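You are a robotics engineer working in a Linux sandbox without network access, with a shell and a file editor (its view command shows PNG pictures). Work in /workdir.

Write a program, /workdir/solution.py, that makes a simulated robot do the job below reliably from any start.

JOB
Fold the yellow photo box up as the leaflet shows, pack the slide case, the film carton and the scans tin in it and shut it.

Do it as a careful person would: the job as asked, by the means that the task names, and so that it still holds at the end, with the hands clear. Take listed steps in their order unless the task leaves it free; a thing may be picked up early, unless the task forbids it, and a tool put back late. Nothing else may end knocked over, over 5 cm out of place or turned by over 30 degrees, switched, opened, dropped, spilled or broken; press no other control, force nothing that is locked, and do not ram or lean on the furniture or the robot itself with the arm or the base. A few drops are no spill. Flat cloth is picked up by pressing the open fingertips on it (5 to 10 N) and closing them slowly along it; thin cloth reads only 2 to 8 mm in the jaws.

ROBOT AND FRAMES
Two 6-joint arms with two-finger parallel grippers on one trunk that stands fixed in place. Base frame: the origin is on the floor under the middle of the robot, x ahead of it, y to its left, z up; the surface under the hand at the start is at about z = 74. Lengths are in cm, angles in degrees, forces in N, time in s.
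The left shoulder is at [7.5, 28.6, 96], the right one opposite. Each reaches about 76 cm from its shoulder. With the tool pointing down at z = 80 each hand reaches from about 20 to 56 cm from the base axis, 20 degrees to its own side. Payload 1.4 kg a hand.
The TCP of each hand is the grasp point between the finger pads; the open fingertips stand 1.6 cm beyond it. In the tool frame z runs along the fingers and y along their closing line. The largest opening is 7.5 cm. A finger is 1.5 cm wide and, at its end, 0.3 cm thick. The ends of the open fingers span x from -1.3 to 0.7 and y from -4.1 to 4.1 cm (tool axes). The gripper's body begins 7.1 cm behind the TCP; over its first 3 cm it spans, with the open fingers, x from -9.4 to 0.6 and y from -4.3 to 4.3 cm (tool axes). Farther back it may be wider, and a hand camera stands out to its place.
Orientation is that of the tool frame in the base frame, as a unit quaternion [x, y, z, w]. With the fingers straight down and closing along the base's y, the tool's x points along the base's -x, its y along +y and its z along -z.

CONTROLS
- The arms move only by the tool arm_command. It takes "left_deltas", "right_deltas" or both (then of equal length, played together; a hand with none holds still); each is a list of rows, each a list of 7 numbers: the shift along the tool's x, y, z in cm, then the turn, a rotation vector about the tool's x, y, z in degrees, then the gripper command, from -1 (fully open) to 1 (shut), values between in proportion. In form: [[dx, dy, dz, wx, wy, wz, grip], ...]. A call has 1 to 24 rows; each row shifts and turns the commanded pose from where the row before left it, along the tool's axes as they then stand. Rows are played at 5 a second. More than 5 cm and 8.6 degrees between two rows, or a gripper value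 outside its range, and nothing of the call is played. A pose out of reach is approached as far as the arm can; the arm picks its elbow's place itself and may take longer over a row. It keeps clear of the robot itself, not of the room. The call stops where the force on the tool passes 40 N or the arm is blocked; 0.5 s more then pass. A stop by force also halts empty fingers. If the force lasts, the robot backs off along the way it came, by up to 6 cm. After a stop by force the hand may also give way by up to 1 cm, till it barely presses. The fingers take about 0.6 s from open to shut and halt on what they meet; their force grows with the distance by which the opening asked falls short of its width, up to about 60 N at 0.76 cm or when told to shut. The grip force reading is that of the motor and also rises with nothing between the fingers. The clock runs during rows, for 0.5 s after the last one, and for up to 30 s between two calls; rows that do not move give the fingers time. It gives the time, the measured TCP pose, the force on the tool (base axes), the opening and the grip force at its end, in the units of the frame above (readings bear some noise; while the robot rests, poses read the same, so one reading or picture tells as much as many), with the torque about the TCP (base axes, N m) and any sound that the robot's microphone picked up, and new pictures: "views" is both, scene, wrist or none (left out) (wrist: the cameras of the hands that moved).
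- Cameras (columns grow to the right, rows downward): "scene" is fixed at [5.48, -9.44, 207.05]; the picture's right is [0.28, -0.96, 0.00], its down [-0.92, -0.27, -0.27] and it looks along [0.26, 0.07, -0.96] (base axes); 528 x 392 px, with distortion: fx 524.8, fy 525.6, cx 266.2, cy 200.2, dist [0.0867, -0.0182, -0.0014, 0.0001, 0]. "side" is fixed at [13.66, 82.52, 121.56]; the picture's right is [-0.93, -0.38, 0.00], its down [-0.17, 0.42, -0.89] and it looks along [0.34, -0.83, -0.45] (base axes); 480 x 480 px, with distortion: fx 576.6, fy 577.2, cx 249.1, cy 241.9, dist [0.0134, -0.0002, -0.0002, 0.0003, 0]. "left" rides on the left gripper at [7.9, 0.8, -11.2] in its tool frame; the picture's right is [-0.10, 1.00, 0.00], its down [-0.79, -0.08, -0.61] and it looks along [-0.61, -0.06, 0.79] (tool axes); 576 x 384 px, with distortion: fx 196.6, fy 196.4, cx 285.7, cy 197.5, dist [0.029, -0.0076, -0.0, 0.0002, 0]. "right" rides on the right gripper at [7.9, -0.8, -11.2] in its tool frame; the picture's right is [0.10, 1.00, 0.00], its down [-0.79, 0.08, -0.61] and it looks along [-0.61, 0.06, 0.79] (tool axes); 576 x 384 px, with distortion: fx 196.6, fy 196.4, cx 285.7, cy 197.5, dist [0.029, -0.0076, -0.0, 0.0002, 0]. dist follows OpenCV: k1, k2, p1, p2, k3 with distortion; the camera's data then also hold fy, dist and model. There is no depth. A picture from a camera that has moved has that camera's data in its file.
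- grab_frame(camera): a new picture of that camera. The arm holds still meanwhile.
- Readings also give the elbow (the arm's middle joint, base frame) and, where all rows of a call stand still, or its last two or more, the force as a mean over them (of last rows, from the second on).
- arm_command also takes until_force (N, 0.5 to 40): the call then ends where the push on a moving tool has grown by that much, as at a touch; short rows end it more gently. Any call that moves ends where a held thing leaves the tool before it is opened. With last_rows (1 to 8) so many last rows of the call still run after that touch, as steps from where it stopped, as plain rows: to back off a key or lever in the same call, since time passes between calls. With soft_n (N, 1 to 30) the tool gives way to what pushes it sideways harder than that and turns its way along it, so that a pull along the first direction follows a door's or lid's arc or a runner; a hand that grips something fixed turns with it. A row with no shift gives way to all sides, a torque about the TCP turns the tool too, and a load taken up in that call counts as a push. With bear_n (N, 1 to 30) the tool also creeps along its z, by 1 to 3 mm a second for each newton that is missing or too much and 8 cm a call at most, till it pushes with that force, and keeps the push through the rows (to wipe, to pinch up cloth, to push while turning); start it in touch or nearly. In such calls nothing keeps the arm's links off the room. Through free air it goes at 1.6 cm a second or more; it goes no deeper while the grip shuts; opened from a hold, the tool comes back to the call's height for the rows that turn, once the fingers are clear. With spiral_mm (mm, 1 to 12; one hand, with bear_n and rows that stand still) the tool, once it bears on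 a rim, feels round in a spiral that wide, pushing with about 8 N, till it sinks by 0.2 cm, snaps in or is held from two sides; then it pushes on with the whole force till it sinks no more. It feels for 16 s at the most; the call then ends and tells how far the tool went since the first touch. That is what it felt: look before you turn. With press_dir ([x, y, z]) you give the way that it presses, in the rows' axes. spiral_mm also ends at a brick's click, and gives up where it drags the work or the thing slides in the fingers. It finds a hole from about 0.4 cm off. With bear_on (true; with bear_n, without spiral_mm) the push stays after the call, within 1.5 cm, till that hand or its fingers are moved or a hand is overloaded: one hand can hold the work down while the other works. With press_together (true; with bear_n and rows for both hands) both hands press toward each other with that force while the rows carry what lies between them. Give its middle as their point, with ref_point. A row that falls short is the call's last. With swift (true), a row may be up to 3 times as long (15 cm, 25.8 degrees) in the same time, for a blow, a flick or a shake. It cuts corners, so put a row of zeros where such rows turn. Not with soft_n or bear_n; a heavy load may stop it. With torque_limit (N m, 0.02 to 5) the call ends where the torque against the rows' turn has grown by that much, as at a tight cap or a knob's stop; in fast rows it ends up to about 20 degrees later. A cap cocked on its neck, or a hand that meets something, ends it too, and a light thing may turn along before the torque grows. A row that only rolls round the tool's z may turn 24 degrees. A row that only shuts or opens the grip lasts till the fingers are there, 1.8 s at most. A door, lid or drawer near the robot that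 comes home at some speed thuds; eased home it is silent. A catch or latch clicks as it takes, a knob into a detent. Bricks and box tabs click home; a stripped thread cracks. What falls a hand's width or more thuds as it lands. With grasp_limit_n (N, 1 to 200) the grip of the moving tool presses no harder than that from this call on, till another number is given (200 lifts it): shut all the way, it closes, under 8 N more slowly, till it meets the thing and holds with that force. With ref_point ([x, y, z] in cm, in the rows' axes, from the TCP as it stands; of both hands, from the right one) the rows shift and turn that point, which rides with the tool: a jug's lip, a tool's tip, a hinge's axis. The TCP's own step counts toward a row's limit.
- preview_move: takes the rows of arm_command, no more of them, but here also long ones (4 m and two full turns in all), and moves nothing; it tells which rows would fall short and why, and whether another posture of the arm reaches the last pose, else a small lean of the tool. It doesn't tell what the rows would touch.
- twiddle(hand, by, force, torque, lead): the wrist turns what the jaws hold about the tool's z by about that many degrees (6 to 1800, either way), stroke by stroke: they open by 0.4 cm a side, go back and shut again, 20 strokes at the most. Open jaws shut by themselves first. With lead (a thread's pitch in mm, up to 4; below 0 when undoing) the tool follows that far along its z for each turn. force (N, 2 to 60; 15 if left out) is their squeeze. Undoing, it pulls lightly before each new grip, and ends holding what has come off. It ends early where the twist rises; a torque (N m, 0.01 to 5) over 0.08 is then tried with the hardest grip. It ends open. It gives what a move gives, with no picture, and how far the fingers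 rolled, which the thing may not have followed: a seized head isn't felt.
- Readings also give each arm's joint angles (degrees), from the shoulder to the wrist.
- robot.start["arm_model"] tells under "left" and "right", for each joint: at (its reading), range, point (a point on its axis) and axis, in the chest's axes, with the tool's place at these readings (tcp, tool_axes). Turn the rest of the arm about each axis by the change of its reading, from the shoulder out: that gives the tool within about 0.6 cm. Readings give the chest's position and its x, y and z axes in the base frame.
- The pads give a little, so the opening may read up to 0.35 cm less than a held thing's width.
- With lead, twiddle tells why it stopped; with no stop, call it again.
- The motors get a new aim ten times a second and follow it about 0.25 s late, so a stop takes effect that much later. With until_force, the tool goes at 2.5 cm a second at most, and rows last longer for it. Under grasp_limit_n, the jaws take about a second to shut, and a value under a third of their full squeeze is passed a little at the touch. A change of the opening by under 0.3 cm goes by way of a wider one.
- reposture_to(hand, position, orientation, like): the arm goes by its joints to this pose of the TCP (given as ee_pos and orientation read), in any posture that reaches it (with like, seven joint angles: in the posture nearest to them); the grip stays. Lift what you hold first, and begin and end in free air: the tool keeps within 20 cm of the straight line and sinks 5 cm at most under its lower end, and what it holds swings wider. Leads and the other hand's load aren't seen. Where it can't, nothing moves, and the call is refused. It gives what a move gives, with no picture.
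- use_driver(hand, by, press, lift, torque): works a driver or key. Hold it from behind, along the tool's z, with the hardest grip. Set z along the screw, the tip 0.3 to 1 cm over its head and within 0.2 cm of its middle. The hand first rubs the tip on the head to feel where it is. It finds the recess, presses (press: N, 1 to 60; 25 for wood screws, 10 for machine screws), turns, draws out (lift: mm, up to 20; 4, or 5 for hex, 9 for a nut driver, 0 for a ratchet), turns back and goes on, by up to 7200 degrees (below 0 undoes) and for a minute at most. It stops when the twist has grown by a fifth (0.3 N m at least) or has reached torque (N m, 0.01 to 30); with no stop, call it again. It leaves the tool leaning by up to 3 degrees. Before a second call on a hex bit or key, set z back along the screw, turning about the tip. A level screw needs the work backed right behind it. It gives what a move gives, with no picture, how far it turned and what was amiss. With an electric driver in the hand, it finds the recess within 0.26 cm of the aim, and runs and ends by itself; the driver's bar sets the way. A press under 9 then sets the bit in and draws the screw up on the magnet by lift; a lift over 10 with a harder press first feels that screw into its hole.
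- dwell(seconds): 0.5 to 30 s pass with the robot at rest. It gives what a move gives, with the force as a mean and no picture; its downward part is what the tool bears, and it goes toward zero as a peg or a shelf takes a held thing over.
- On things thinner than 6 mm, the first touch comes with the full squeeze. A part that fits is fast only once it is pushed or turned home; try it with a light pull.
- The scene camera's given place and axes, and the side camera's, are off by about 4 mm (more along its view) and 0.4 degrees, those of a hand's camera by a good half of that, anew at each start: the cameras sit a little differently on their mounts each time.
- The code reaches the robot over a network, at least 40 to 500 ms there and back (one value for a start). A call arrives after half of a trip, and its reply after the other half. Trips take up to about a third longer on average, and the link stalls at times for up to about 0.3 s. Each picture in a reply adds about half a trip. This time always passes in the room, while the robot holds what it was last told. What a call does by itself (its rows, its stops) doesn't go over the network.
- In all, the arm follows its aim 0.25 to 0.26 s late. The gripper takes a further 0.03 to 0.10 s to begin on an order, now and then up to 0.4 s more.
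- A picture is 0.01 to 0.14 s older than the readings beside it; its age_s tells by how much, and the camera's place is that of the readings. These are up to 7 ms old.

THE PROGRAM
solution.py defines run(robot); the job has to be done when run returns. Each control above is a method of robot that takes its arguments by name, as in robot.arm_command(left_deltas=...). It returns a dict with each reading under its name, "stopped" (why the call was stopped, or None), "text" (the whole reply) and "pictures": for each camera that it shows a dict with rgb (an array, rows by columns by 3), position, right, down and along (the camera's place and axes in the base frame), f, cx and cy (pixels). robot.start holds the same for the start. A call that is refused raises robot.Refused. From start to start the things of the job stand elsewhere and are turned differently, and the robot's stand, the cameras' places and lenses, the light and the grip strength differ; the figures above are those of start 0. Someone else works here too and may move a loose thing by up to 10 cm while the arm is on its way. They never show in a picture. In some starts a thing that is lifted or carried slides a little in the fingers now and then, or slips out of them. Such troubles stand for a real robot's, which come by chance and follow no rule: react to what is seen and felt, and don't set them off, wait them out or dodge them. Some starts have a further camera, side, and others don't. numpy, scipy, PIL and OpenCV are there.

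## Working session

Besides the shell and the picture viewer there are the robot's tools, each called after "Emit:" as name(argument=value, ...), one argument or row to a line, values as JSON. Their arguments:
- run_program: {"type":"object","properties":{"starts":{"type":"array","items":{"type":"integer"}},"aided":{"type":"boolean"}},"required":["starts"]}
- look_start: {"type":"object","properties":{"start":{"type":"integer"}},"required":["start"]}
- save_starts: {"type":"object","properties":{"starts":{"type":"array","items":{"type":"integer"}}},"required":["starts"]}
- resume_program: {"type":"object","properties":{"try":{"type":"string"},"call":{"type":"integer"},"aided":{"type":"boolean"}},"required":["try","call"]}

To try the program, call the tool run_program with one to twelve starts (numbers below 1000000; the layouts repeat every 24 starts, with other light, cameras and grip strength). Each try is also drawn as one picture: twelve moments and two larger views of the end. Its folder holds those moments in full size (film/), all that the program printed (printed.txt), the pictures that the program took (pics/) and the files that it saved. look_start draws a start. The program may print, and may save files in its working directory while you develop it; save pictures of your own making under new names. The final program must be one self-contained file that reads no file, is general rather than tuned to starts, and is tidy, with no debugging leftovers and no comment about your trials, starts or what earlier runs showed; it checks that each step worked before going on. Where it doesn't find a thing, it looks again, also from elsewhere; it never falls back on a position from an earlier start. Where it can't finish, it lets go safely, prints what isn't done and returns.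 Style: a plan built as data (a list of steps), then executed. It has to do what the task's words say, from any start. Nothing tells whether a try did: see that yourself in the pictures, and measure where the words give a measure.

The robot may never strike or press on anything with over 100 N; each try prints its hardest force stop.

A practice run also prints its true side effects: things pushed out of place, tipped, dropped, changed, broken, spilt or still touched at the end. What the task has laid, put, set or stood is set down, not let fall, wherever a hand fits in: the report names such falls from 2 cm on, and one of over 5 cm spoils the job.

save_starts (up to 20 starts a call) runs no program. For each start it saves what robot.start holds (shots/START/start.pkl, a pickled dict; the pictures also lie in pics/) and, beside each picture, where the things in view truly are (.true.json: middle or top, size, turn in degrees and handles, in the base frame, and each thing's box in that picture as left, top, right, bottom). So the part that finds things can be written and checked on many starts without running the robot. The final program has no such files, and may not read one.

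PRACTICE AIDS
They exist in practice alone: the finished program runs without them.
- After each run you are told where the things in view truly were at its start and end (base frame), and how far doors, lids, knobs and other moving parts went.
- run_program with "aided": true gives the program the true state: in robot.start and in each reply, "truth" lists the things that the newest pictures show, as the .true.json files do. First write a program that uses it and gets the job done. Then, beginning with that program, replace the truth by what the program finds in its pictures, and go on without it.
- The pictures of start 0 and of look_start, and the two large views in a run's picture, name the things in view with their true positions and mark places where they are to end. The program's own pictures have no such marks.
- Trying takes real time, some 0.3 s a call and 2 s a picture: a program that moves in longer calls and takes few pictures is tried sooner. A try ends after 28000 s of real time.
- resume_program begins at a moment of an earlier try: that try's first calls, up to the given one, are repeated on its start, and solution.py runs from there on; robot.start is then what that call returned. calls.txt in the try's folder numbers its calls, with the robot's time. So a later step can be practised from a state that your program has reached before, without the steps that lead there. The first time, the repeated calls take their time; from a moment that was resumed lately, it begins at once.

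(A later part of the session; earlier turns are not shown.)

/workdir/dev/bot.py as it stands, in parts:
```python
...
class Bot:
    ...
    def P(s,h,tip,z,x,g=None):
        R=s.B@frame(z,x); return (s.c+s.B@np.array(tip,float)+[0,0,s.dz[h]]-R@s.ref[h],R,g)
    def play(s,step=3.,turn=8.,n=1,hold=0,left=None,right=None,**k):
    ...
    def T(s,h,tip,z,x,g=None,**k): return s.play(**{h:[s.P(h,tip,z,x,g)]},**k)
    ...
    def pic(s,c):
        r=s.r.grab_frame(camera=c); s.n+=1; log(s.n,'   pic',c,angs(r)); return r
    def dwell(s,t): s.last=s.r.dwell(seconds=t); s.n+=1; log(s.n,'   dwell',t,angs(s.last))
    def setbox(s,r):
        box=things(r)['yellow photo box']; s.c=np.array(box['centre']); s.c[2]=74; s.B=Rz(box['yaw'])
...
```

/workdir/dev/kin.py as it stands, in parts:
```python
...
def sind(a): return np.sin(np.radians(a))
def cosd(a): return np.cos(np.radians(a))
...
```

```bash
cd /workdir && cat dev/kin.py dev/bot.py dev/e5.py && cat mk.sh lg.sh mo.sh dry.py tr.py
```

```text
import numpy as np, cv2, pickle
from scipy.spatial.transform import Rotation as Rot
np.set_printoptions(suppress=True,precision=2,linewidth=200)
def sind(a): return np.sin(np.radians(a))
def cosd(a): return np.cos(np.radians(a))
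def Rx(a): c,s=cosd(a),sind(a); return np.array([[1,0,0],[0,c,-s],[0,s,c]])
def Ry(a): c,s=cosd(a),sind(a); return np.array([[c,0,s],[0,1,0],[-s,0,c]])
def Rz(a): c,s=cosd(a),sind(a); return np.array([[c,-s,0],[s,c,0],[0,0,1]])
def RV(v): return Rot.from_rotvec(v,degrees=True).as_matrix()
def rv(R): return Rot.from_matrix(R).as_rotvec(degrees=True)
def frame(z,x):
    z=np.array(z,float); z/=np.linalg.norm(z); x=np.array(x,float); x=x-z*(x@z); x/=np.linalg.norm(x)
    return np.column_stack([x,np.cross(z,x),z])
DOWN=frame([0,0,-1],[-1,0,0])
SIDE={'left':1,'right':-1}
LIM=np.array([[-148,173],[-88,118],[2,175],[-88,88],[2,178],[-118,118.]])
TCP=np.array([4.4,0,16.63])
def fk(h,q,full=False):
    s=SIDE[h]; P=[];A=[]
    p=np.array([6,30.*s,96]); P.append(p); A.append(np.array([0,0,-s]))
    R=Rz(-s*q[0]); p=p+R@[2,0,0]; P.append(p); A.append(R[:,1])
    R=R@Ry(q[1]); p=p+R@[0,0,26.4]; P.append(p); A.append(R[:,1])
    R=R@Ry(q[2]); p=p+R@[-6,0,24.5]; P.append(p); A.append(R[:,1])
    R=R@Ry(q[3]); p=p+R@[0,0,7.4]; P.append(p); A.append(-s*R[:,0])
    R=R@Rx(-s*(q[4]-90)); P.append(p); A.append(-s*R[:,2])
    R=R@Rz(-s*q[5]); p=p+R@TCP
    return (p,R,np.array(P),np.array(A)) if full else (p,R)
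def ik(h,p,R):
    s=SIDE[h]; w=p-R@TCP-[6,30*s,96]
    yaw=np.degrees(np.arctan2(w[1],w[0])); M=Rz(-yaw)@R
    b=np.degrees(np.arcsin(np.clip(-M[1,2],-1,1))); pitch=np.degrees(np.arctan2(M[0,2],M[2,2]))%360; c=np.degrees(np.arctan2(M[1,0],M[1,1]))
    r=np.hypot(w[0],w[1])-2-7.4*sind(pitch); z=w[2]-7.4*cosd(pitch)
    l1,l2=26.4,np.hypot(6,24.5); k=(r*r+z*z-l1*l1-l2*l2)/(2*l1*l2)
    e=np.degrees(np.arccos(np.clip(k,-1,1)))
    q2=np.degrees(np.arctan2(r,z)-np.arctan2(l2*sind(e),l1+l2*cosd(e))); q3=e+np.degrees(np.arctan2(6,24.5))
    q=np.array([-s*yaw,q2,q3,pitch-q2-q3,90-s*b,-s*c])
    m=min((q-LIM[:,0]).min(),(LIM[:,1]-q).min(),e-8 if k<1 else -8-100*(k-1))
    return q,m
def jac(h,q):
    p,R,P,A=fk(h,q,True)
    return np.vstack([np.cross(A,(p-P)/100).T,A.T])
def joints(r,h): return np.delete(np.array(r[h+'_joint angles']),2)
CAPS=[(0,(-3,0,-22),(0,0,-2),3.7),(0,(.6,-1.8,.7),(.6,1.8,.7),3.2),(1,(-7.5,0,.8),(-3,0,.4),2.8),(1,(-7.3,0,-2.3),(1.4,0,-2.9),2.8),
(2,(-4.4,0,-18.1),(-4.4,0,-12),2.85),(2,(-8.8,-4.2,-8.5),(-8.8,4.2,-8.5),.7),(2,(-.6,-4.4,-7.8),(-.6,4.4,-7.8),.6),
(2,(-8.8,-4,-8.5),(-.6,-4,-7.8),.7),(2,(-8.8,4,-8.5),(-.6,4,-7.8),.7),(2,(-2,0,-12.2),(9,0,-12.2),.5),(2,(8.9,-.5,-12.2),(8.9,.5,-12.2),1.3)]
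FING=[((.5,.2,1.5),(.5,2.4,-6.4),.25),((-.7,.2,1.3),(-9.5,2.4,-6.2),.25),((-.7,.2,1.3),(-9.3,.2,-6.2),.25),((.5,.2,1.5),(.5,.2,-6.4),.2)]
def capsules(h,p,R,g):
    q,_=ik(h,p,R); s=SIDE[h]; _,_,P,_=fk(h,q,True); R3=Rz(-s*q[0])@Ry(q[1]+q[2])
    F=[(R3,P[3]),(R3@Ry(q[3]),P[4]),(R,p)]; o=np.array([0,(1-g)*1.875,0])
    C=CAPS+[(2,(a+o)*[1,k,1],(b+o)*[1,k,1],r) for a,b,r in FING for k in (1,-1)]
    return np.array([F[l][0]@a+F[l][1] for l,a,b,r in C]),np.array([F[l][0]@b+F[l][1] for l,a,b,r in C]),np.array([c[3] for c in C])
def segd(a,b,c,d):
    u=b-a;v=d-c;w=a-c; uu=(u*u).sum(-1);vv=(v*v).sum(-1);uv=(u*v).sum(-1);uw=(u*w).sum(-1);vw=(v*w).sum(-1)
    s=np.clip((uv*vw-vv*uw)/(uu*vv-uv*uv+1e-9),0,1); t=np.clip((uv*s+vw)/(vv+1e-9),0,1); s=np.clip((uv*t-uw)/(uu+1e-9),0,1)
    return np.linalg.norm(w+s[...,None]*u-t[...,None]*v,axis=-1)
def arm_gap(A,B):
    D=segd(A[0][:,None],A[1][:,None],B[0][None],B[1][None])-A[2][:,None]-B[2]
    return D.min(),np.unravel_index(D.argmin(),D.shape)
def body_gap(A):
    P=A[0][:,None]+(A[1]-A[0])[:,None]*np.linspace(0,1,5)[:,None]
    q=np.stack([P[...,0]-16.2,np.abs(P[...,1])-43.7,np.abs(P[...,2]-82.7)-3.7],-1)
    return (np.linalg.norm(np.maximum(q,0),axis=-1)+np.minimum(q.max(-1),0)-A[2][:,None]).min()
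LOG=open('log.txt','w')
def log(*a): print(*a,file=LOG,flush=True)
SHORT={'left side':'LS','right side':'RS','left front ear':'LFE','right front ear':'RFE','left back ear':'LBE','right back ear':'RBE','front wall':'FW','wall top':'WT','inner wall':'IW','back wall':'BW','lid':'LID','lid flap':'FLAP','left lid wing':'LW','right lid wing':'RW'}
def things(r): 
    t=r.get('truth') or []
    if isinstance(t,dict): t=t['things']
    return {x['name'].replace('yellow photo box ',''):x for x in t}
def angs(r):
    T=things(r); b=T.get('yellow photo box')
    return ' '.join(f"{SHORT[n]}={T[n]['now']:.0f}" for n in SHORT if n in T and abs(T[n]['now'])>0.5)+(f" B{b['centre'][0]},{b['centre'][1]},{b['centre'][2]},{b['yaw']:.0f}"+(f" t{b['tilt']}" if b['tilt'] else '') if b else '')
def f1(v): return '['+' '.join(f'{x:.1f}' for x in v)+']'
def f2(v): return '['+' '.join(f'{x:.2f}' for x in v)+']'
TIP=np.array([0,0,1.6])
class Bot:
    def __init__(s,robot):
        s.r=robot; s.last=robot.start; s.n=0
        s.cmd={h:s.pose(h) for h in SIDE}; s.grip={h:float(np.clip(1-s.last[h+'_finger_gap']/3.75,-1,1)) for h in SIDE}
        s.B=np.eye(3); s.c=np.zeros(3); s.dz={h:0 for h in SIDE}; s.ref={h:TIP for h in SIDE}
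    def pose(s,h):
        return np.array(s.last[h+'_ee_pos'],float),Rot.from_quat(s.last[h+'_orientation']).as_matrix()
    def tip(s,h):
        p,R=s.pose(h); return s.B.T@(p+R@s.ref[h]-s.c)-[0,0,s.dz[h]]
    def force(s,h): return s.B.T@s.last.get(h+'_mean force',s.last[h+'_contact_force'])
    def P(s,h,tip,z,x,g=None):
        R=s.B@frame(z,x); return (s.c+s.B@np.array(tip,float)+[0,0,s.dz[h]]-R@s.ref[h],R,g)
    def play(s,step=3.,turn=8.,n=1,hold=0,left=None,right=None,**k):
        W={h:w for h,w in (('left',left),('right',right)) if w is not None}
        N=len(next(iter(W.values()))); rows={h:[] for h in W}; poses={h:[] for h in W}
        cur={h:s.cmd[h] for h in W}
        for i in range(N):
            m=n
            for h in W:
                p,R,g=W[h][i]; m=max(m,int(np.ceil(max(np.linalg.norm(p-cur[h][0])/step,np.linalg.norm(rv(cur[h][1].T@R))/turn)-1e-6)))
            for h in W:
                p,R,g=W[h][i]; p0,R0=cur[h]; w=rv(R0.T@R); g0=s.grip[h]
                if g is not None: s.grip[h]=g
                for j in range(m):
                    Ri=R0@RV(w*j/m); rows[h].append([*map(float,Ri.T@(p-p0)/m),*map(float,w/m),float(g0+(s.grip[h]-g0)*(j+1)/m)])
                    poses[h].append((p0+(p-p0)*(j+1)/m,R0@RV(w*(j+1)/m)))
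                    q,mg=ik(h,*poses[h][-1])
                    if mg<1: log('IK',h,q.round(),mg); raise RuntimeError('reach')
                cur[h]=(p,R)
        worst=(9,)
        for j in range(len(rows[h])):
            C={a:capsules(a,*(poses[a][j] if a in W else s.cmd[a]),rows[a][j][6] if a in W else s.grip[a]) for a in SIDE}
            worst=min(worst,(*arm_gap(C['left'],C['right']),j),*[(body_gap(C[a]),'body '+a,j) for a in W],key=lambda t:t[0])
        if worst[0]<.7: log('  CLEARANCE',worst)
        for h in W:
            rows[h]+=[[0.]*6+[float(s.grip[h])]]*hold; poses[h]+=[poses[h][-1]]*hold
        M=len(rows[h])
        for i in range(0,M,24):
            before=dict(s.cmd)
            s.last=s.r.arm_command(**{h+'_deltas':rows[h][i:i+24] for h in W},**k); s.n+=1
            for h in W: s.cmd[h]=poses[h][min(i+24,M)-1]
            if s.last['stopped']:
                for h in W:
                    if 'as far along' in s.last['stopped']:
                        q=s.pose(h)[0]; ch=[before[h]]+poses[h][i:i+24]; best=None
                        for a,b in zip(ch,ch[1:]):
                            d=b[0]-a[0]; t=np.clip((q-a[0])@d/max(d@d,1e-9),0,1); e=np.linalg.norm(a[0]+t*d-q)
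                            if best is None or e<best[0]: best=(e,(a[0]+t*d,a[1]@RV(t*rv(a[1].T@b[1]))))
                        s.cmd[h]=best[1]
                    else: s.cmd[h]=s.pose(h)
                break
        for h in W: s.show(h)
        extra=[l for l in s.last['text'].split('\n') if not l.startswith(('left_','right_','time_s','chest','left joints','right joints','stops so far')) and 'as much as was asked' not in l]
        if extra: log('    !',' | '.join(extra)[:300])
        return s.last['stopped']
    def show(s,h):
        q,Q=s.pose(h); p,R=s.cmd[h]; o='left' if h=='right' else 'right'
        log(s.n,h[0],f2(s.tip(h)),'e',f2(s.B.T@(q+Q@s.ref[h]-p-R@s.ref[h])),f'{np.linalg.norm(rv(Q@R.T)):.1f}','F',f1(s.force(h)),'g',s.last[h+'_finger_gap'],*(['o',f1(s.tip(o)),f1(s.force(o))] if np.linalg.norm(s.force(o))>7 else []),'STOP' if s.last['stopped'] else '',angs(s.last))
    def T(s,h,tip,z,x,g=None,**k): return s.play(**{h:[s.P(h,tip,z,x,g)]},**k)
    def rel(s,h,d,g=None,**k):
        p,R=s.cmd[h]; return s.play(**{h:[(p+s.B@np.array(d,float),R,g)]},**k)
    def repo(s,h,p,R,g=None):
        s.last=s.r.reposture_to(hand=h,position=list(map(float,p)),orientation=list(map(float,Rot.from_matrix(R).as_quat()))); s.cmd[h]=(np.array(p,float),R); s.n+=1; s.show(h)
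    def pic(s,c):
        r=s.r.grab_frame(camera=c); s.n+=1; log(s.n,'   pic',c,angs(r)); return r
    def dwell(s,t): s.last=s.r.dwell(seconds=t); s.n+=1; log(s.n,'   dwell',t,angs(s.last))
    def setbox(s,r):
        box=things(r)['yellow photo box']; s.c=np.array(box['centre']); s.c[2]=74; s.B=Rz(box['yaw'])
    def bear(s,h,N,d=(0,0,-1),on=True,n=6):
        R=s.cmd[h][1]; s.last=s.r.arm_command(**{h+'_deltas':[[0.]*6+[float(s.grip[h])]]*n},bear_n=N,press_dir=[float(v) for v in R.T@s.B@np.array(d,float)],**({'bear_on':True} if on else {})); s.n+=1
        s.cmd[h]=s.pose(h); s.show(h); s.extra()
    def extra(s):
        extra=[l for l in s.last['text'].split('\n') if not l.startswith(('left_','right_','time_s','chest','left joints','right joints','stops so far')) and 'as much as was asked' not in l]
        if extra: log('    !',' | '.join(extra)[:300])
def run(robot):
    b=Bot(robot); b.setbox(b.pic('scene')); T=b.T
    b.rel('right',[-4,0,0],step=.5); b.setbox(b.pic('scene')); b.rel('right',[1.5,0,0],step=1); b.bear('right',18); b.setbox(b.pic('scene'))
    if b.c[0]>43: return
    x=[0,1,0]; b.ref['left']=np.array([0,-3.75,1.6])
    th=22; zl=[sind(th),-.15,-cosd(th)]
    T('left',[-15.5,4,1],zl,x); T('left',[-15.2,4,-1.5],zl,x); T('left',[-13.1,4,-1.5],zl,x,step=.5); b.pic('side')
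    for xx,z in ((-12.9,-1),(-12.8,-.5),(-12.7,0),(-12.6,.5),(-12.2,1.2),(-11.5,2),(-10.5,2.8)): T('left',[xx,4,z],zl,x,step=.3,hold=2)
    b.pic('side'); b.pic('left')
    T('left',[-16,4,2.8],zl,x); b.dwell(5); b.pic('side')
#!/bin/bash
cat dev/kin.py dev/bot.py "$@" > solution.py
#!/bin/bash
d=$(ls -d runs/*|tail -1); cat $d/log.txt | cut -c1-${W:-260}; tail -n ${P:-4} $d/printed.txt
#!/bin/bash
# mo.sh cam cols scale crop [first]
d=${D:-$(ls -d runs/*|tail -1)}; python3 dev/mont.py v/a.png $2 $3 $(for f in $d/pics/*$1.png; do echo $f${4:+:$4}; done | tail -n +${5:-2} | head -n ${6:-100})
# kinematic dry run of solution.py: dry.py START
import sys,os,runpy,copy
sys.path.insert(0,'dev'); from kin import *; from tr import *
i=int(sys.argv[1]); st=L(i); st['truth']=list(truth(i).values())
class Mock:
    Refused=RuntimeError
    def __init__(s): s.start=st; s.s={k:v for k,v in st.items()}; s.s['text']=''
    def out(s): return dict(s.s)
    def arm_command(s,left_deltas=None,right_deltas=None,**k):
        for h,rows in (('left',left_deltas),('right',right_deltas)):
            if not rows: continue
            assert len(rows)<=24
            p=np.array(s.s[h+'_ee_pos']);R=Rot.from_quat(s.s[h+'_orientation']).as_matrix()
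            for r in rows:
                assert np.linalg.norm(r[:3])<=5 and np.linalg.norm(r[3:6])<=8.6 and abs(r[6])<=1,r
                p=p+R@r[:3];R=R@RV(r[3:6])
            s.reposture_to(h,p,Rot.from_matrix(R).as_quat())
        return s.out()
    def reposture_to(s,hand,position,orientation):
        q,m=ik(hand,np.array(position),Rot.from_quat(orientation).as_matrix()); assert m>0,(q,m)
        s.s[hand+'_ee_pos']=list(position); s.s[hand+'_orientation']=list(orientation); s.s[hand+'_joint angles']=list(np.insert(q,2,0)); return s.out()
    def grab_frame(s,camera): return s.out()
    def dwell(s,seconds): return s.out()
src=os.path.abspath('solution.py'); os.makedirs('/tmp/dry',exist_ok=True); os.chdir('/tmp/dry')
try: runpy.run_path(src)['run'](Mock()); print('dry ok'); os.system('grep -A1 CLEAR log.txt | cut -c1-100 | head -20')
except Exception as e:
    import traceback; print(open('log.txt').read()[-300:]); print(''.join(traceback.format_exc().splitlines(True)[-12:]))
import json,glob,pickle
def truth(i):
    d={}
    for f in glob.glob(f'shots/{i}/pics/*.true.json'):
        for t in json.load(open(f))['things']: d[t['name']]=t
    return d
def L(i): return pickle.load(open(f'shots/{i}/start.pkl','rb'))
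```

```bash
cd /workdir && ls pics | head -30; ls v; ls runs/015_start4 runs/015_start4/pics runs/015_start4/film; cat runs/015_start4/calls.txt | tail -22; cat runs/015_start4/log.txt
```

```text
a.png
b.png
leaf20.png
leaf3.png
scene0.png
scene1.png
scene2.png
scene3.png
side.png
runs/015_start4:
calls.txt
film
film.png
log.txt
pics
printed.txt
solution.py

runs/015_start4/film:
00_0s.png
01_6s.png
02_18s.png
03_24s.png
04_30s.png
05_41s.png
06_45s.png
07_52s.png
08_57s.png
09_62s.png
10_79s.png
11_80s.png

runs/015_start4/pics:
037_scene.json
037_scene.png
039_scene.json
039_scene.png
042_scene.json
042_scene.png
046_side.json
046_side.png
057_side.json
057_side.png
058_left.json
058_left.png
062_side.json
062_side.png
29 44.6 s grab_frame
30 47.3 s arm_command
31 47.8 s grab_frame
32 49.3 s arm_command
33 51.4 s arm_command
34 51.8 s grab_frame
35 53.5 s arm_command
36 54.7 s arm_command
37 56.6 s arm_command
38 57.0 s grab_frame
39 58.9 s arm_command
40 60.6 s arm_command
41 62.4 s arm_command
42 64.1 s arm_command
43 66.0 s arm_command
44 68.1 s arm_command
45 70.5 s arm_command
46 70.9 s grab_frame
47 71.5 s grab_frame
48 73.0 s arm_command
49 78.9 s dwell
50 79.3 s grab_frame
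1    pic scene LS=1 B44.6,9.2,74.1,-12
2 r [0.68 0.61 0.68] e [0.57 0.75 0.17] 1.9 F [7.0 -1.2 13.1] g 0.0  LS=1 B41.7,10.7,74.1,-13
3    pic scene LS=1 B41.7,10.7,74.1,-13
4 r [4.08 -0.33 0.55] e [-0.70 0.62 0.04] 1.6 F [-0.2 -2.2 11.2] g 0.0  LS=1 B41.7,10.7,74.1,-13
5 r [3.99 -0.27 0.40] e [-0.00 -0.00 -0.00] 0.0 F [2.2 -3.1 17.1] g 0.0  LS=1 B41.7,10.7,74.1,-13
6    pic scene LS=1 B41.7,10.7,74.1,-13
7 l [-17.36 4.64 0.72] e [-1.86 0.64 -0.28] 4.8 F [0.8 -0.3 -2.3] g 7.5 o [4.0 -0.3 0.4] [3.2 -4.4 19.1]  LS=1 B41.7,10.7,74.1,-13
8 l [-15.94 4.31 -1.54] e [-0.74 0.31 -0.04] 1.8 F [0.6 0.5 1.7] g 7.5 o [4.0 -0.3 0.4] [2.6 -4.2 17.8]  LS=1 B41.7,10.7,74.1,-13
9 l [-13.22 3.97 -1.51] e [-0.12 -0.03 -0.01] 0.3 F [-1.6 -0.4 0.6] g 7.5 o [4.0 -0.3 0.4] [2.0 -4.8 18.3]   B41.6,10.8,74.1,-13
10    pic side  B41.6,10.8,74.1,-13
11 l [-13.19 3.98 -1.26] e [-0.29 -0.02 -0.26] 0.5 F [-0.9 -0.7 -2.6] g 7.5 o [4.0 -0.3 0.4] [2.8 -4.1 18.7]  LS=2 B41.6,10.8,74.1,-13
12 l [-13.28 4.05 -0.81] e [-0.48 0.05 -0.31] 1.1 F [-1.1 -0.4 -3.1] g 7.5 o [4.0 -0.3 0.4] [2.6 -3.8 18.9]  LS=4 B41.6,10.8,74.1,-13
13 l [-13.36 4.11 -0.31] e [-0.66 0.11 -0.31] 1.4 F [-1.2 0.2 -3.8] g 7.5 o [4.0 -0.2 0.4] [2.7 -4.1 19.1]  LS=6 B41.6,10.8,74.1,-13
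14 l [-13.46 4.13 0.06] e [-0.86 0.13 -0.44] 2.0 F [-1.5 -0.5 -4.2] g 7.5 o [4.0 -0.2 0.4] [2.9 -3.7 18.9]  LS=7 B41.6,10.8,74.1,-13
15 l [-13.48 4.22 0.64] e [-1.28 0.22 -0.56] 2.7 F [-2.1 -0.6 -4.9] g 7.5 o [4.0 -0.2 0.4] [2.7 -3.7 18.7]  LS=11 B41.6,10.8,74.1,-13
16 l [-13.26 4.25 1.33] e [-1.76 0.25 -0.67] 4.0 F [-2.9 -0.2 -6.2] g 7.5 o [4.0 -0.2 0.4] [3.1 -3.9 19.0]  LS=18 B41.6,10.8,74.1,-13
17 l [-12.92 4.41 2.02] e [-2.42 0.41 -0.78] 5.6 F [-4.4 -0.5 -4.5] g 7.5 o [4.0 -0.2 0.4] [3.0 -3.5 18.1]  LS=26 B41.7,10.8,74.1,-14
18    pic side LS=26 B41.7,10.8,74.1,-14
19    pic left LS=26 B41.7,10.8,74.1,-14
20 l [-16.12 4.08 2.75] e [-0.12 0.08 -0.05] 1.8 F [0.9 -0.1 0.4] g 7.5 o [4.0 -0.2 0.4] [2.9 -5.2 19.0]  LS=9 B41.7,10.8,74.1,-14
21    dwell 5 LS=9 B41.7,10.9,74.1,-14
22    pic side LS=9 B41.7,10.9,74.1,-14
```

View /workdir/start0/pics/000_side.png

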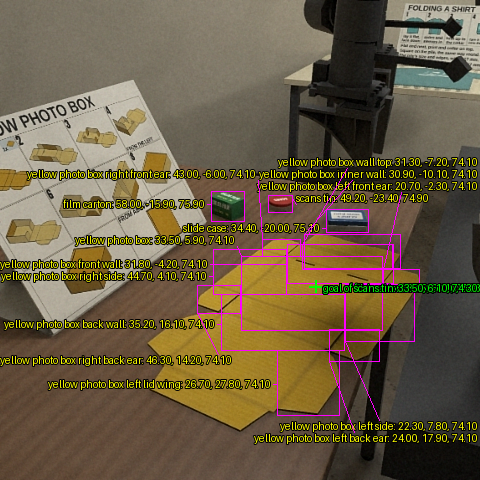

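View /workdir/start0/pics/000_scene.png

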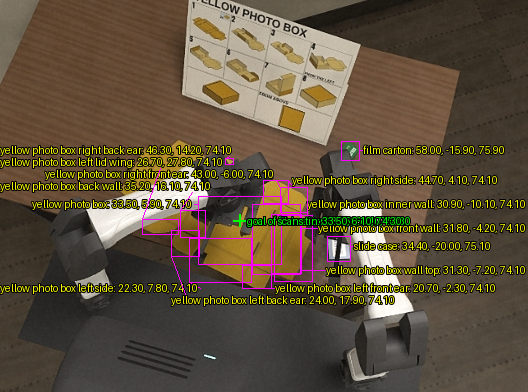

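```bash
cd /workdir && cat dev/e4.py; cat dev/cam.py; cat dev/mont.py; cat runs/014_start4/log.txt | cut -c1-200
```

```text
def run(robot):
    import time
    b=Bot(robot); rng=np.random.default_rng(1); out=[]; t0=time.time()
    b.repo('left',np.array([34,38,92.]),DOWN); b.repo('right',np.array([34,-38,92.]),DOWN)
    def rnd(h,p):
        for _ in range(200):
            a=rng.uniform(0,360); t=rng.uniform(0,1)**1.3*70; d=rng.uniform(0,360)
            z=np.array([sind(t)*cosd(d),sind(t)*sind(d),-cosd(t)])
            if z[1]*SIDE[h]>.35: continue
            R=frame(z,[cosd(a),sind(a),0])
            if ik(h,p,R)[1]>5: return R
    def ok(h,a,c):
        w=rv(a[1].T@c[1]); return all(ik(h,a[0]+(c[0]-a[0])*t,a[1]@RV(w*t))[1]>3 for t in np.linspace(0,1,12))
    def row(a,c,g): return [*map(float,a[1].T@(c[0]-a[0])),*map(float,rv(a[1].T@c[1])),g]
    for g in (-1,1):
        b.play(left=[(*b.cmd['left'],g)],right=[(*b.cmd['right'],g)],n=4,hold=6)
        b.repo('left',np.array([34,38,92.]),DOWN); b.repo('right',np.array([34,-38,92.]),DOWN)
        n=0
        while n<600:
            h,o=('left','right') if rng.random()<.5 else ('right','left')
            if rng.random()<.25:
                p=np.array([rng.uniform(6,18),rng.uniform(-15,45)*SIDE[h],rng.uniform(74,88)]); p0=p+[rng.uniform(12,25),rng.uniform(-5,5),rng.uniform(0,5)]
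                R=rnd(h,p0)
                if R is None or not ok(h,b.cmd[h],(p0,R)) or not ok(h,(p0,R),(p,R)): continue
                r=robot.preview_move(**{h+'_deltas':[row(b.cmd[h],(p0,R),g),row((p0,R),(p,R),g)]})
                out.append((g,h,(p0,R),(p,R),b.cmd[o],r['text']))
            else:
                po=np.array([rng.uniform(26,50),rng.uniform(-15,15),rng.uniform(75,85)]); Ro=rnd(o,po)
                p=po+rng.normal(size=3)*[6,3,3]; p[2]=max(p[2],75); p0=p+[rng.uniform(-8,8),SIDE[h]*rng.uniform(22,32),rng.uniform(0,6)]; R=rnd(h,p)
                if R is None or Ro is None or not(ok(o,b.cmd[o],(po,Ro)) and ok(h,b.cmd[h],(p0,R)) and ok(h,(p0,R),(p,R))): continue
                r=robot.preview_move(**{h+'_deltas':[row(b.cmd[h],(p0,R),g),row((p0,R),(p,R),g)],o+'_deltas':[row(b.cmd[o],(po,Ro),g),[0.]*6+[g]]})
                out.append((g,h,(p0,R),(p,R),(po,Ro),r['text']))
            n+=1
            if n%50==0: pickle.dump(out,open('prev.pkl','wb'))
            if time.time()-t0>(450 if g<0 else 900): break
    pickle.dump(out,open('prev.pkl','wb')); log(len(out),time.time()-t0)
import numpy as np, cv2, json
def project(cam,P):
    P=np.asarray(P,float); d=P-np.asarray(cam['position'])
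    x=d@np.asarray(cam['right']); y=d@np.asarray(cam['down']); z=d@np.asarray(cam['along'])
    z=np.where(z<1e-3,np.nan,z)
    x=x/z;y=y/z; k1,k2,p1,p2,k3=cam['dist']; r2=x*x+y*y
    r2=np.where(r2>4.5,np.nan,r2)
    s=1+k1*r2+k2*r2*r2+k3*r2**3
    xd=x*s+2*p1*x*y+p2*(r2+2*x*x); yd=y*s+p1*(r2+2*y*y)+2*p2*x*y
    return np.stack([cam['f']*xd+cam['cx'],cam['fy']*yd+cam['cy']],-1)
def ortho(cam,x0,x1,y0,y1,res,z=74.0):
    xs=np.arange(x1,x0,-res); ys=np.arange(y1,y0,-res)
    X,Y=np.meshgrid(xs,ys,indexing='ij')
    uv=np.nan_to_num(project(cam,np.stack([X,Y,np.full_like(X,z)],-1)),nan=-10).astype(np.float32)
    return cv2.remap(cam['rgb'],uv[...,0],uv[...,1],cv2.INTER_LINEAR)
def load(p):
    c=json.load(open(p+'.json')); c['rgb']=cv2.imread(p+'.png')[...,::-1].copy(); return c
import sys,cv2,numpy as np
# mont.py out cols scale files...
out,cols,sc=sys.argv[1],int(sys.argv[2]),float(sys.argv[3])
ims=[]
for f in sys.argv[4:]:
    crop=None
    if ':' in f: f,c=f.split(':'); crop=[int(x) for x in c.split(',')]
    m=cv2.imread(f)
    if crop: m=m[crop[1]:crop[3],crop[0]:crop[2]]
    m=cv2.resize(m,None,fx=sc,fy=sc,interpolation=cv2.INTER_CUBIC if sc>1 else cv2.INTER_AREA)
    cv2.putText(m,f.split('/')[-1][:-4],(3,12),0,.45,(255,255,255),1)
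    ims.append(m)
H=max(m.shape[0] for m in ims);W=max(m.shape[1] for m in ims)
rows=(len(ims)+cols-1)//cols
M=np.zeros((rows*H,cols*W,3),np.uint8)
for i,m in enumerate(ims): M[i//cols*H:i//cols*H+m.shape[0],i%cols*W:i%cols*W+m.shape[1]]=m
cv2.imwrite(out,M)
1 l [-14.55 10.06 15.95] e [-0.55 0.06 -0.05] 3.1 F [2.4 -0.9 0.4] g 7.5   B46.4,6.8,74.1,-10
2 r [-0.65 -20.97 11.85] e [-0.65 -0.97 -0.15] 4.0 F [-0.3 -0.2 1.4] g 7.5   B46.4,6.8,74.1,-10
3 r [5.42 0.33 2.32] e [0.42 0.33 0.32] 2.1 F [-3.3 -2.8 -0.3] g 0.0   B46.4,6.8,74.1,-10
4 r [4.79 0.02 0.66] e [-0.21 0.02 0.46] 0.7 F [-4.9 -4.7 4.4] g 0.0   B46.4,6.9,74.1,-10
5 r [4.55 0.52 0.11] e [-0.00 -0.00 -0.00] 0.0 F [-0.3 -6.7 14.9] g 0.0   B46.5,7.3,74.1,-10
== pad3
6    pic scene  B46.5,7.3,74.1,-10
7 l [-14.39 0.33 2.98] e [-0.09 0.33 -0.02] 0.8 F [-0.1 -0.2 0.3] g 7.5 o [4.5 0.2 0.1] [0.2 -9.3 20.9]   B46.5,7.5,74.1,-10
  CLEARANCE (np.float64(0.06942081203857375), (np.int64(13), np.int64(10)), 5)
8 l [-14.27 0.28 0.16] e [0.03 0.28 -0.00] 0.5 F [3.0 -1.9 3.1] g 7.5 o [4.5 0.3 0.1] [1.0 -8.6 21.1] STOP  B46.5,7.6,74.1,-10
  CLEARANCE (np.float64(-0.05789856315364661), (np.int64(13), np.int64(10)), 4)
9 l [-13.69 0.15 0.26] e [-0.99 0.15 0.16] 2.1 F [-4.2 1.6 0.7] g 7.5 o [4.5 0.3 0.1] [0.6 -8.5 20.5]   B46.5,7.6,74.1,-10
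10    pic left  B46.5,7.6,74.1,-10
  CLEARANCE (np.float64(-0.3114042578032119), (np.int64(13), np.int64(10)), 0)
11 l [-12.26 -0.29 1.26] e [0.04 -0.29 -0.24] 0.4 F [-0.0 -0.3 -0.9] g 7.5 o [4.5 0.3 0.1] [0.4 -9.1 21.2]   B46.5,7.6,74.1,-10
12    pic left  B46.5,7.6,74.1,-10
  CLEARANCE (np.float64(0.4321047040648818), (np.int64(13), np.int64(10)), 0)
13 l [-17.36 -0.00 1.95] e [-0.36 -0.00 -0.05] 1.4 F [1.8 -0.1 -1.3] g 7.5 o [4.5 0.3 0.1] [0.4 -9.2 21.3]   B46.5,7.6,74.1,-10
== pad15
14    pic scene  B46.5,7.7,74.1,-10
15 l [-14.61 -0.11 2.88] e [-0.31 -0.11 -0.12] 0.9 F [2.1 -1.0 -1.1] g 7.5 o [4.6 -0.0 0.1] [-0.0 -9.5 21.5]   B46.5,7.7,74.1,-10
16 l [-14.46 -0.18 0.20] e [-0.16 -0.18 0.03] 0.7 F [-1.0 0.8 4.6] g 7.5 o [4.6 0.0 0.1] [4.5 -6.5 22.1] STOP  B46.5,7.7,74.1,-10
17 l [-13.62 -0.05 -0.00] e [-0.92 -0.05 -0.10] 1.9 F [-5.1 0.2 3.3] g 7.5 o [4.6 0.0 0.0] [1.4 -6.8 22.5]   B46.5,7.7,74.1,-10
18    pic left  B46.5,7.7,74.1,-10
19 l [-12.70 -0.17 1.23] e [-0.40 -0.17 -0.27] 1.0 F [-0.9 -0.7 -1.1] g 7.5 o [4.6 0.1 0.0] [1.9 -7.8 21.1]  LS=1 B46.5,7.8,74.1,-10
20    pic left LS=1 B46.5,7.8,74.1,-10
21 l [-17.30 0.09 1.87] e [-0.30 0.09 -0.13] 1.4 F [1.3 -1.1 -1.3] g 7.5 o [4.5 0.1 0.0] [0.0 -9.3 22.3]  LS=1 B46.5,7.8,74.1,-10
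== slide
22 l [-19.34 3.61 7.68] e [0.66 -0.39 -0.32] 2.1 F [0.5 -0.2 -1.2] g 7.5 o [4.5 0.1 0.0] [0.3 -9.0 23.3]  LS=1 B46.5,7.8,74.1,-10
23 r [4.53 0.12 0.03] e [-0.08 0.50 -0.08] 1.8 F [0.2 -8.7 22.5] g 0.0  LS=1 B46.6,7.8,74.1,-10
24 r [4.68 0.07 0.46] e [0.07 0.45 -1.65] 0.8 F [3.9 -0.5 8.8] g 0.0  LS=1 B46.6,7.8,74.1,-10
25 r [4.73 0.00 0.41] e [0.00 0.00 0.00] 0.0 F [-1.2 -3.5 9.0] g 0.0  LS=1 B46.6,7.8,74.1,-10
26 r [1.99 0.87 0.58] e [2.26 0.86 0.17] 5.2 F [6.8 -2.8 13.2] g 0.0  LS=1 B44.6,9.1,74.1,-12
27    pic scene LS=1 B44.6,9.2,74.1,-12
28 r [4.10 -0.11 0.49] e [0.00 0.00 -0.00] 0.0 F [5.7 -3.6 15.4] g 0.0  LS=1 B44.6,9.2,74.1,-12
```

View /workdir/runs/015_start4/film.png

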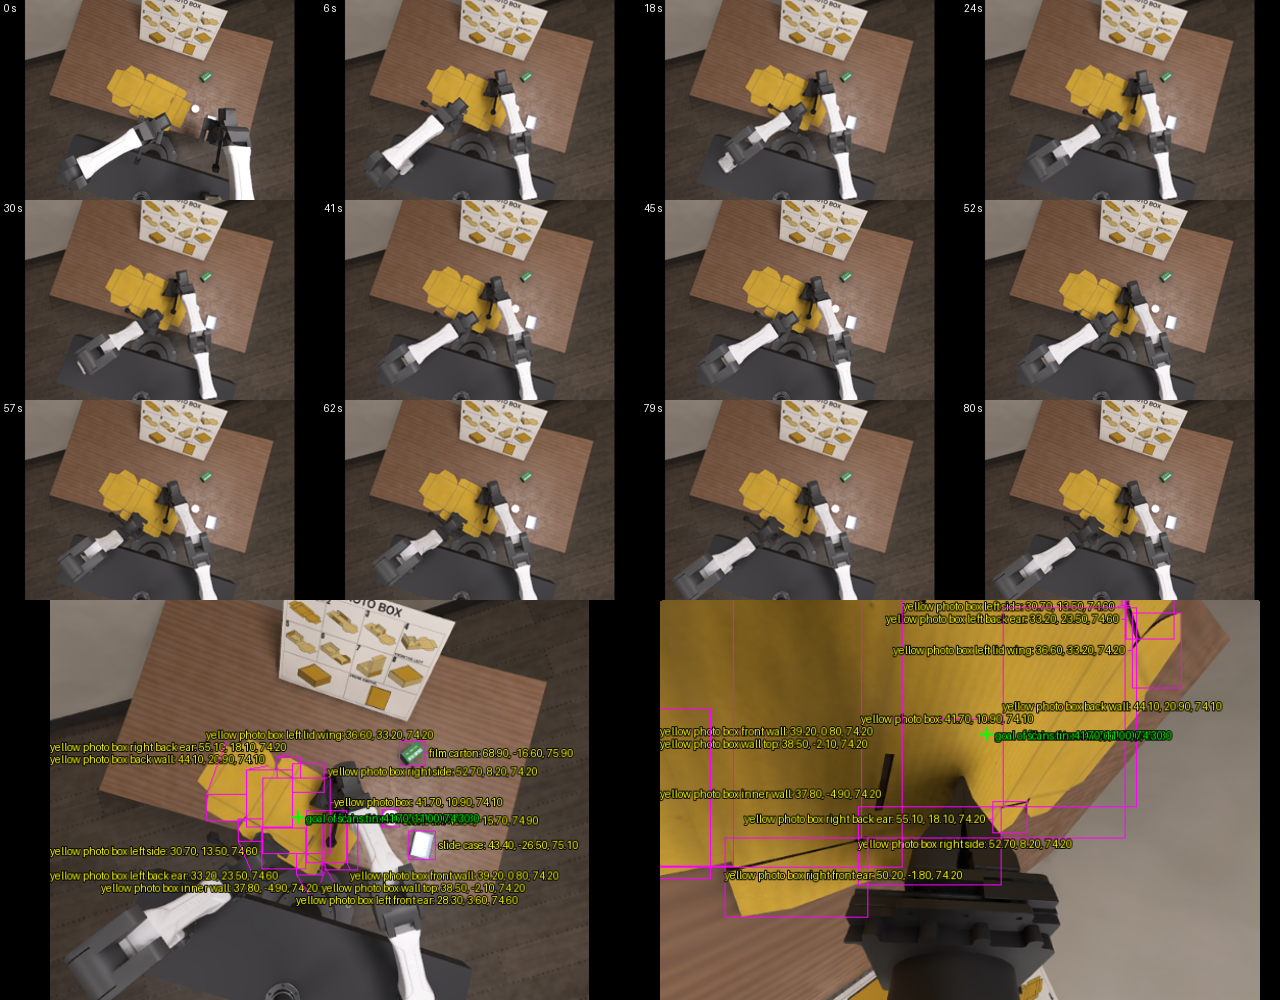

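View /workdir/v/leaf20.png

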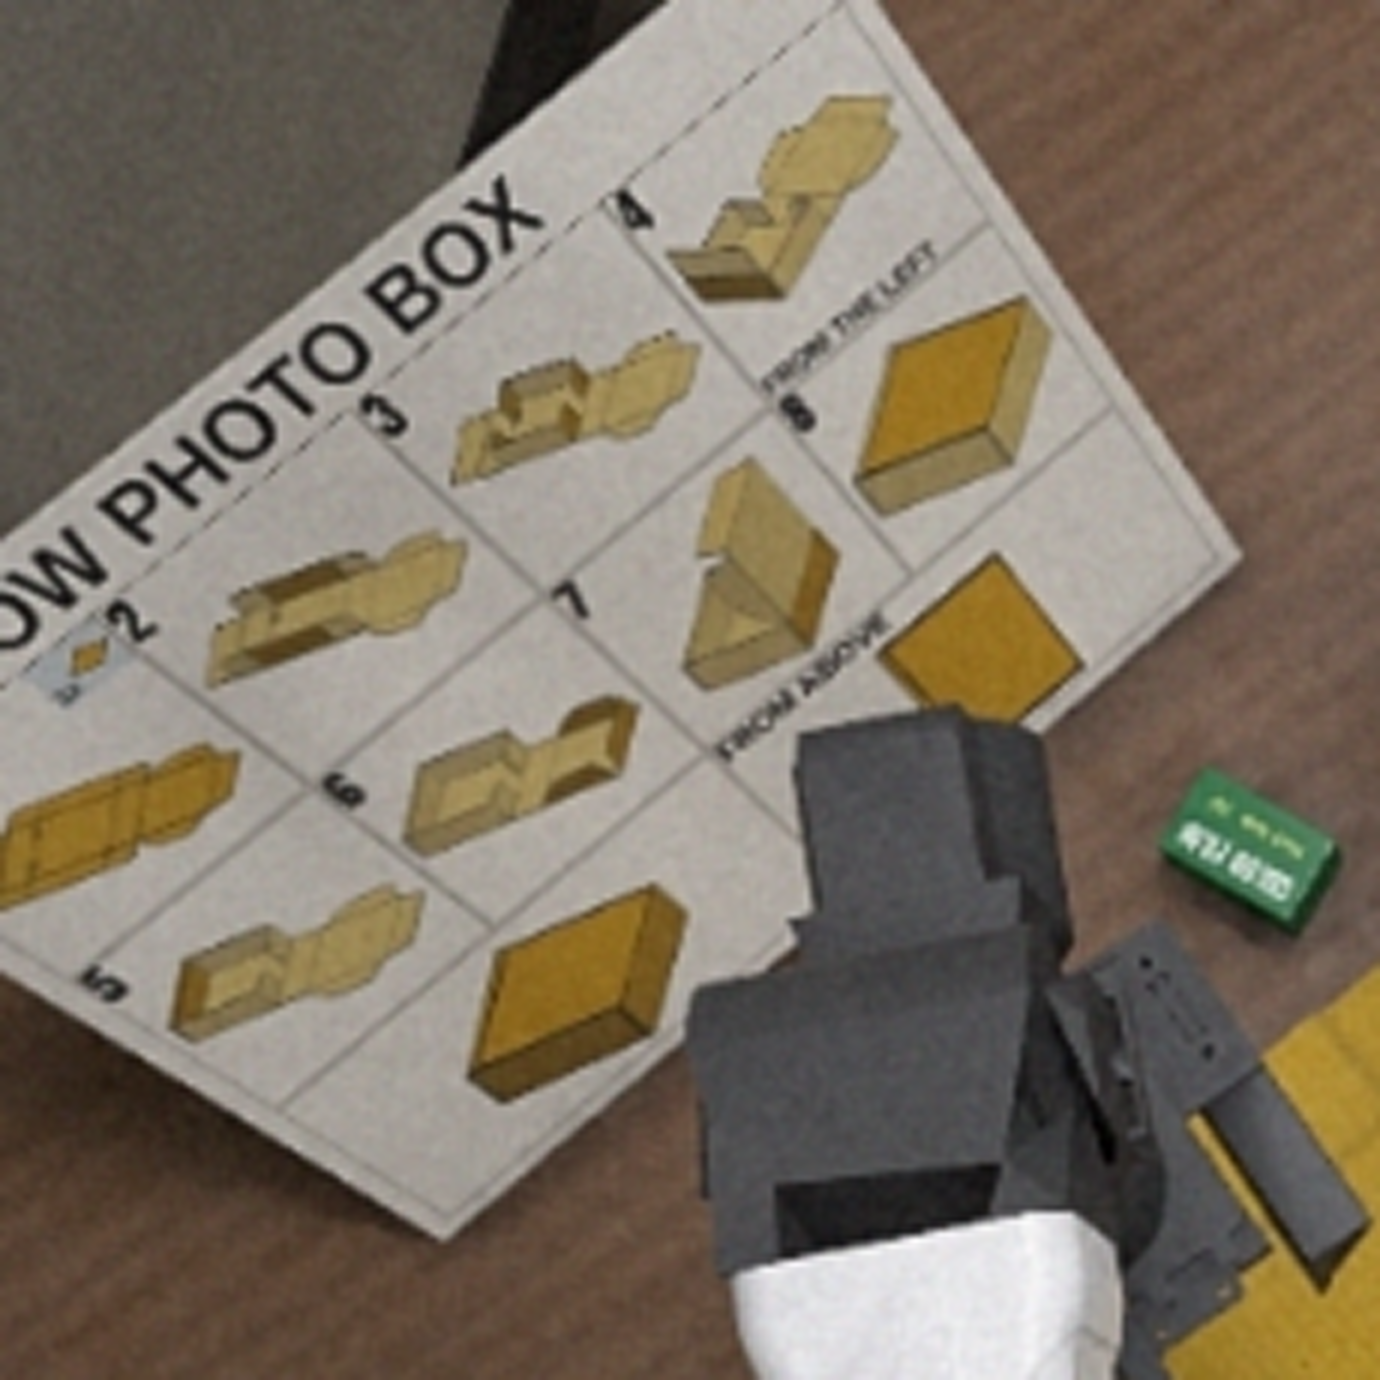

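```bash
cd /workdir && cat > dev/e6.py <<'EOF'
def run(robot):
    b=Bot(robot); b.setbox(b.pic('scene')); T=b.T
    x=[0,1,0]; b.ref['left']=np.array([0,-3.75,.7])
    zl=[sind(30),-.3,-cosd(30)]; Y=4.5
    def arc(a,r=5.3): return [-8.65-r*cosd(a),Y,.15+r*sind(a)]
    T('left',[-16,Y,1.5],zl,x); T('left',[-15.2,Y,.1],zl,x);  T('left',[-13.6,Y,.6],zl,x,step=.5,hold=2)
    for a in (20,35,50): T('left',arc(a,5.0),zl,x,step=.4,hold=2)
    b.pic('side')
    T('left',[-16,Y,3],zl,x,step=1); b.pic('side')
    b.ref['left']=np.array([0,0,1.3]); zl=[sind(40),-.3,-cosd(40)]
    T('left',[-16,Y,2],zl,x,1,hold=3); T('left',[-15,Y,1.3],zl,x)
    last=30
    for top in (70,100,125,150):
        for a in range(last,top+1,15 if top<100 else 20): T('left',arc(a,4.2),zl,x,step=.6)
        T('left',arc(top,4.2),zl,x,step=.6,hold=2); b.pic('side')
        b.play(left=[b.P('left',arc(a,4.2),zl,x) for a in range(top,top-55,-10)],step=.8); b.pic('side'); last=top-30
    b.dwell(20); b.pic('side')
EOF
./mk.sh dev/e6.py
```

```text
(no output)
```

Emit:
resume_program(
  try="015_start4",
  call=49,
  aided=true,
)

```text
start 4: the program crashed; ended at 94 s after 10 calls; force stops 0; side effects: lab box is still touched; picture: runs/016_start4/film.png
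truly, at the start (base frame, cm): yellow photo box middle [46.4, 6.8, 74.1], turned -10.0 degrees; slide case middle [43.4, -26.5, 75.1], turned -178.0 degrees; yellow photo box inside top [46.4, 7.0, 74.3], turned -10.0 degrees; film carton middle [68.9, -16.6, 75.9], turned 145.0 degrees; scans tin middle [48.6, -15.7, 74.9], turned 83.0 degrees; yellow photo box left side middle [35.3, 8.9, 74.1], turned to -0.0 degrees (shut 90.0, open 0.0); yellow photo box left front ear middle [33.4, -1.2, 74.1], turned to -0.0 degrees (shut 90.0, open 0.0); yellow photo box left back ear middle [37.1, 18.9, 74.1], turned to 0.0 degrees (shut 90.0, open 0.0); yellow photo box front wall middle [44.5, -3.3, 74.1], turned to -0.0 degrees (shut 90.0, open 0.0); yellow photo box inner wall middle [43.5, -9.2, 74.1], turned to -0.0 degrees (shut 90.0, open 0.0); yellow photo box wall top middle [44.0, -6.3, 74.1], turned to -0.0 degrees (shut 90.0, open 0.0); yellow photo box back wall middle [48.3, 17.0, 74.1], turned to -0.0 degrees (shut 90.0, open 0.0); yellow photo box left lid wing middle [40.0, 28.8, 74.1], turned to 0.0 degrees (shut 90.0, open 0.0); yellow photo box right front ear middle [55.7, -5.3, 74.1], turned to -0.0 degrees (shut 90.0, open 0.0); yellow photo box right side middle [57.5, 4.8, 74.1], turned to -0.0 degrees (shut 90.0, open 0.0); yellow photo box lid middle [50.0, 26.6, 74.1], turned to 0.0 degrees (shut 90.0, open 0.0)
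truly, at the end (base frame, cm): yellow photo box middle [41.7, 10.9, 74.1], turned -14.0 degrees; slide case middle [43.4, -26.5, 75.1], turned -178.0 degrees; yellow photo box inside top [41.7, 11.1, 74.3], turned -14.0 degrees; film carton middle [68.9, -16.6, 75.9], turned 145.0 degrees; scans tin middle [48.6, -15.7, 74.9], turned 83.0 degrees; yellow photo box right side middle [52.7, 8.2, 74.2], turned to 0.2 degrees (shut 90.0, open 0.0); yellow photo box left side middle [30.7, 13.6, 74.7], turned to 11.1 degrees (shut 90.0, open 0.0); yellow photo box left back ear middle [33.2, 23.5, 74.7], turned to 0.2 degrees (shut 90.0, open 0.0); yellow photo box front wall middle [39.2, 0.9, 74.2], turned to 0.1 degrees (shut 90.0, open 0.0); yellow photo box right front ear middle [50.2, -1.8, 74.2], turned to 0.0 degrees (shut 90.0, open 0.0); yellow photo box wall top middle [38.5, -2.0, 74.2], turned to 0.0 degrees (shut 90.0, open 0.0); yellow photo box back wall middle [44.1, 20.9, 74.1], turned to 0.0 degrees (shut 90.0, open 0.0); yellow photo box right back ear middle [55.1, 18.1, 74.2], turned to 0.2 degrees (shut 90.0, open 0.0); yellow photo box inner wall middle [37.8, -4.9, 74.2], turned to -0.0 degrees (shut 90.0, open 0.0); yellow photo box left front ear middle [28.3, 3.6, 74.7], turned to -0.0 degrees (shut 90.0, open 0.0); yellow photo box left lid wing middle [36.6, 33.2, 74.2], turned to 0.0 degrees (shut 90.0, open 0.0)
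truly, parts that move: yellow photo box left side turns from 90 (shut) to 0 (open) degrees: -0 at the start, -0 to 29.1 on the way, 11.1 at the end; yellow photo box left front ear turns from 90 (shut) to 0 (open) degrees: -0 at the start, -0 to -0 on the way, -0 at the end; yellow photo box left back ear turns from 90 (shut) to 0 (open) degrees: 0 at the start, 0 to 0.2 on the way, 0.2 at the end; yellow photo box front wall turns from 90 (shut) to 0 (open) degrees: -0 at the start, -0 to 0.1 on the way, 0.1 at the end; yellow photo box inner wall turns from 90 (shut) to 0 (open) degrees: -0 at the start, -0 to -0 on the way, -0 at the end; yellow photo box wall top turns from 90 (shut) to 0 (open) degrees: -0 at the start, -0 to -0 on the way, 0 at the end; yellow photo box back wall turns from 90 (shut) to 0 (open) degrees: -0 at the start, -0 to -0 on the way, 0 at the end; yellow photo box left lid wing turns from 90 (shut) to 0 (open) degrees: 0 at the start, 0 to 0.1 on the way, 0 at the end
Traceback (most recent call last):
  File "solution.py", line 160, in run
    T('left',[-16,Y,2],zl,x,1,hold=3); T('left',[-15,Y,1.3],zl,x)
    ~^^^^^^^^^^^^^^^^^^^^^^^^^^^^^^^^
  File "solution.py", line 134, in T
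    def T(s,h,tip,z,x,g=None,**k): return s.play(**{h:[s.P(h,tip,z,x,g)]},**k)
                                          ~~~~~~^^^^^^^^^^^^^^^^^^^^^^^^^^^^^^
  File "solution.py", line 103, in play
    if mg<1: log('IK',h,q.round(),mg); raise RuntimeError('reach')
                                       ^^^^^^^^^^^^^^^^^^^^^^^^^^^
RuntimeError: reach
```

```bash
cd /workdir && ./lg.sh
```

```text
1    pic scene LS=9 B41.7,10.9,74.1,-14
2 l [-16.46 4.78 1.27] e [-0.46 0.28 -0.23] 2.1 F [0.6 0.7 2.7] g 7.5 o [4.0 -0.3 0.4] [3.9 -4.1 18.4]  LS=9 B41.7,10.9,74.1,-14
3 l [-15.76 4.69 -0.13] e [-0.56 0.19 -0.23] 1.5 F [-1.3 -0.3 0.6] g 7.5 o [4.0 -0.3 0.4] [2.9 -2.9 17.7]  LS=9 B41.7,10.9,74.1,-14
4 l [-13.61 4.54 0.52] e [-0.01 0.04 -0.08] 1.1 F [-1.1 -0.4 -1.1] g 7.5 o [4.0 -0.3 0.4] [2.9 -2.6 18.2]  LS=9 B41.7,10.9,74.1,-14
5 l [-13.69 4.65 1.58] e [-0.34 0.15 -0.28] 1.2 F [-0.7 -0.5 -3.2] g 7.5 o [4.0 -0.3 0.4] [3.1 -3.4 18.3]  LS=16 B41.7,10.9,74.1,-14
6 l [-13.56 4.67 2.51] e [-0.81 0.17 -0.51] 1.9 F [-1.5 -0.9 -4.7] g 7.5 o [4.0 -0.3 0.4] [3.2 -3.1 18.9]  LS=23 B41.7,10.9,74.1,-14
7 l [-13.32 4.72 3.21] e [-1.46 0.22 -0.77] 3.3 F [-2.3 -1.0 -5.8] g 7.5 o [4.0 -0.3 0.4] [3.4 -3.1 18.6]  LS=29 B41.7,10.9,74.1,-14
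8    pic side LS=29 B41.7,10.9,74.1,-14
9 l [-16.11 4.43 2.82] e [-0.11 -0.07 -0.18] 0.2 F [1.6 1.0 -1.9] g 7.5 o [4.0 -0.3 0.4] [3.6 -3.0 17.7]  LS=11 B41.7,10.9,74.1,-14
10    pic side LS=11 B41.7,10.9,74.1,-14
IK left [ 31.   3. 174. -35.  84. -76.] 0.8517636044454377
  File "solution.py", line 103, in play
    if mg<1: log('IK',h,q.round(),mg); raise RuntimeError('reach')
                                       ^^^^^^^^^^^^^^^^^^^^^^^^^^^
RuntimeError: reach
```

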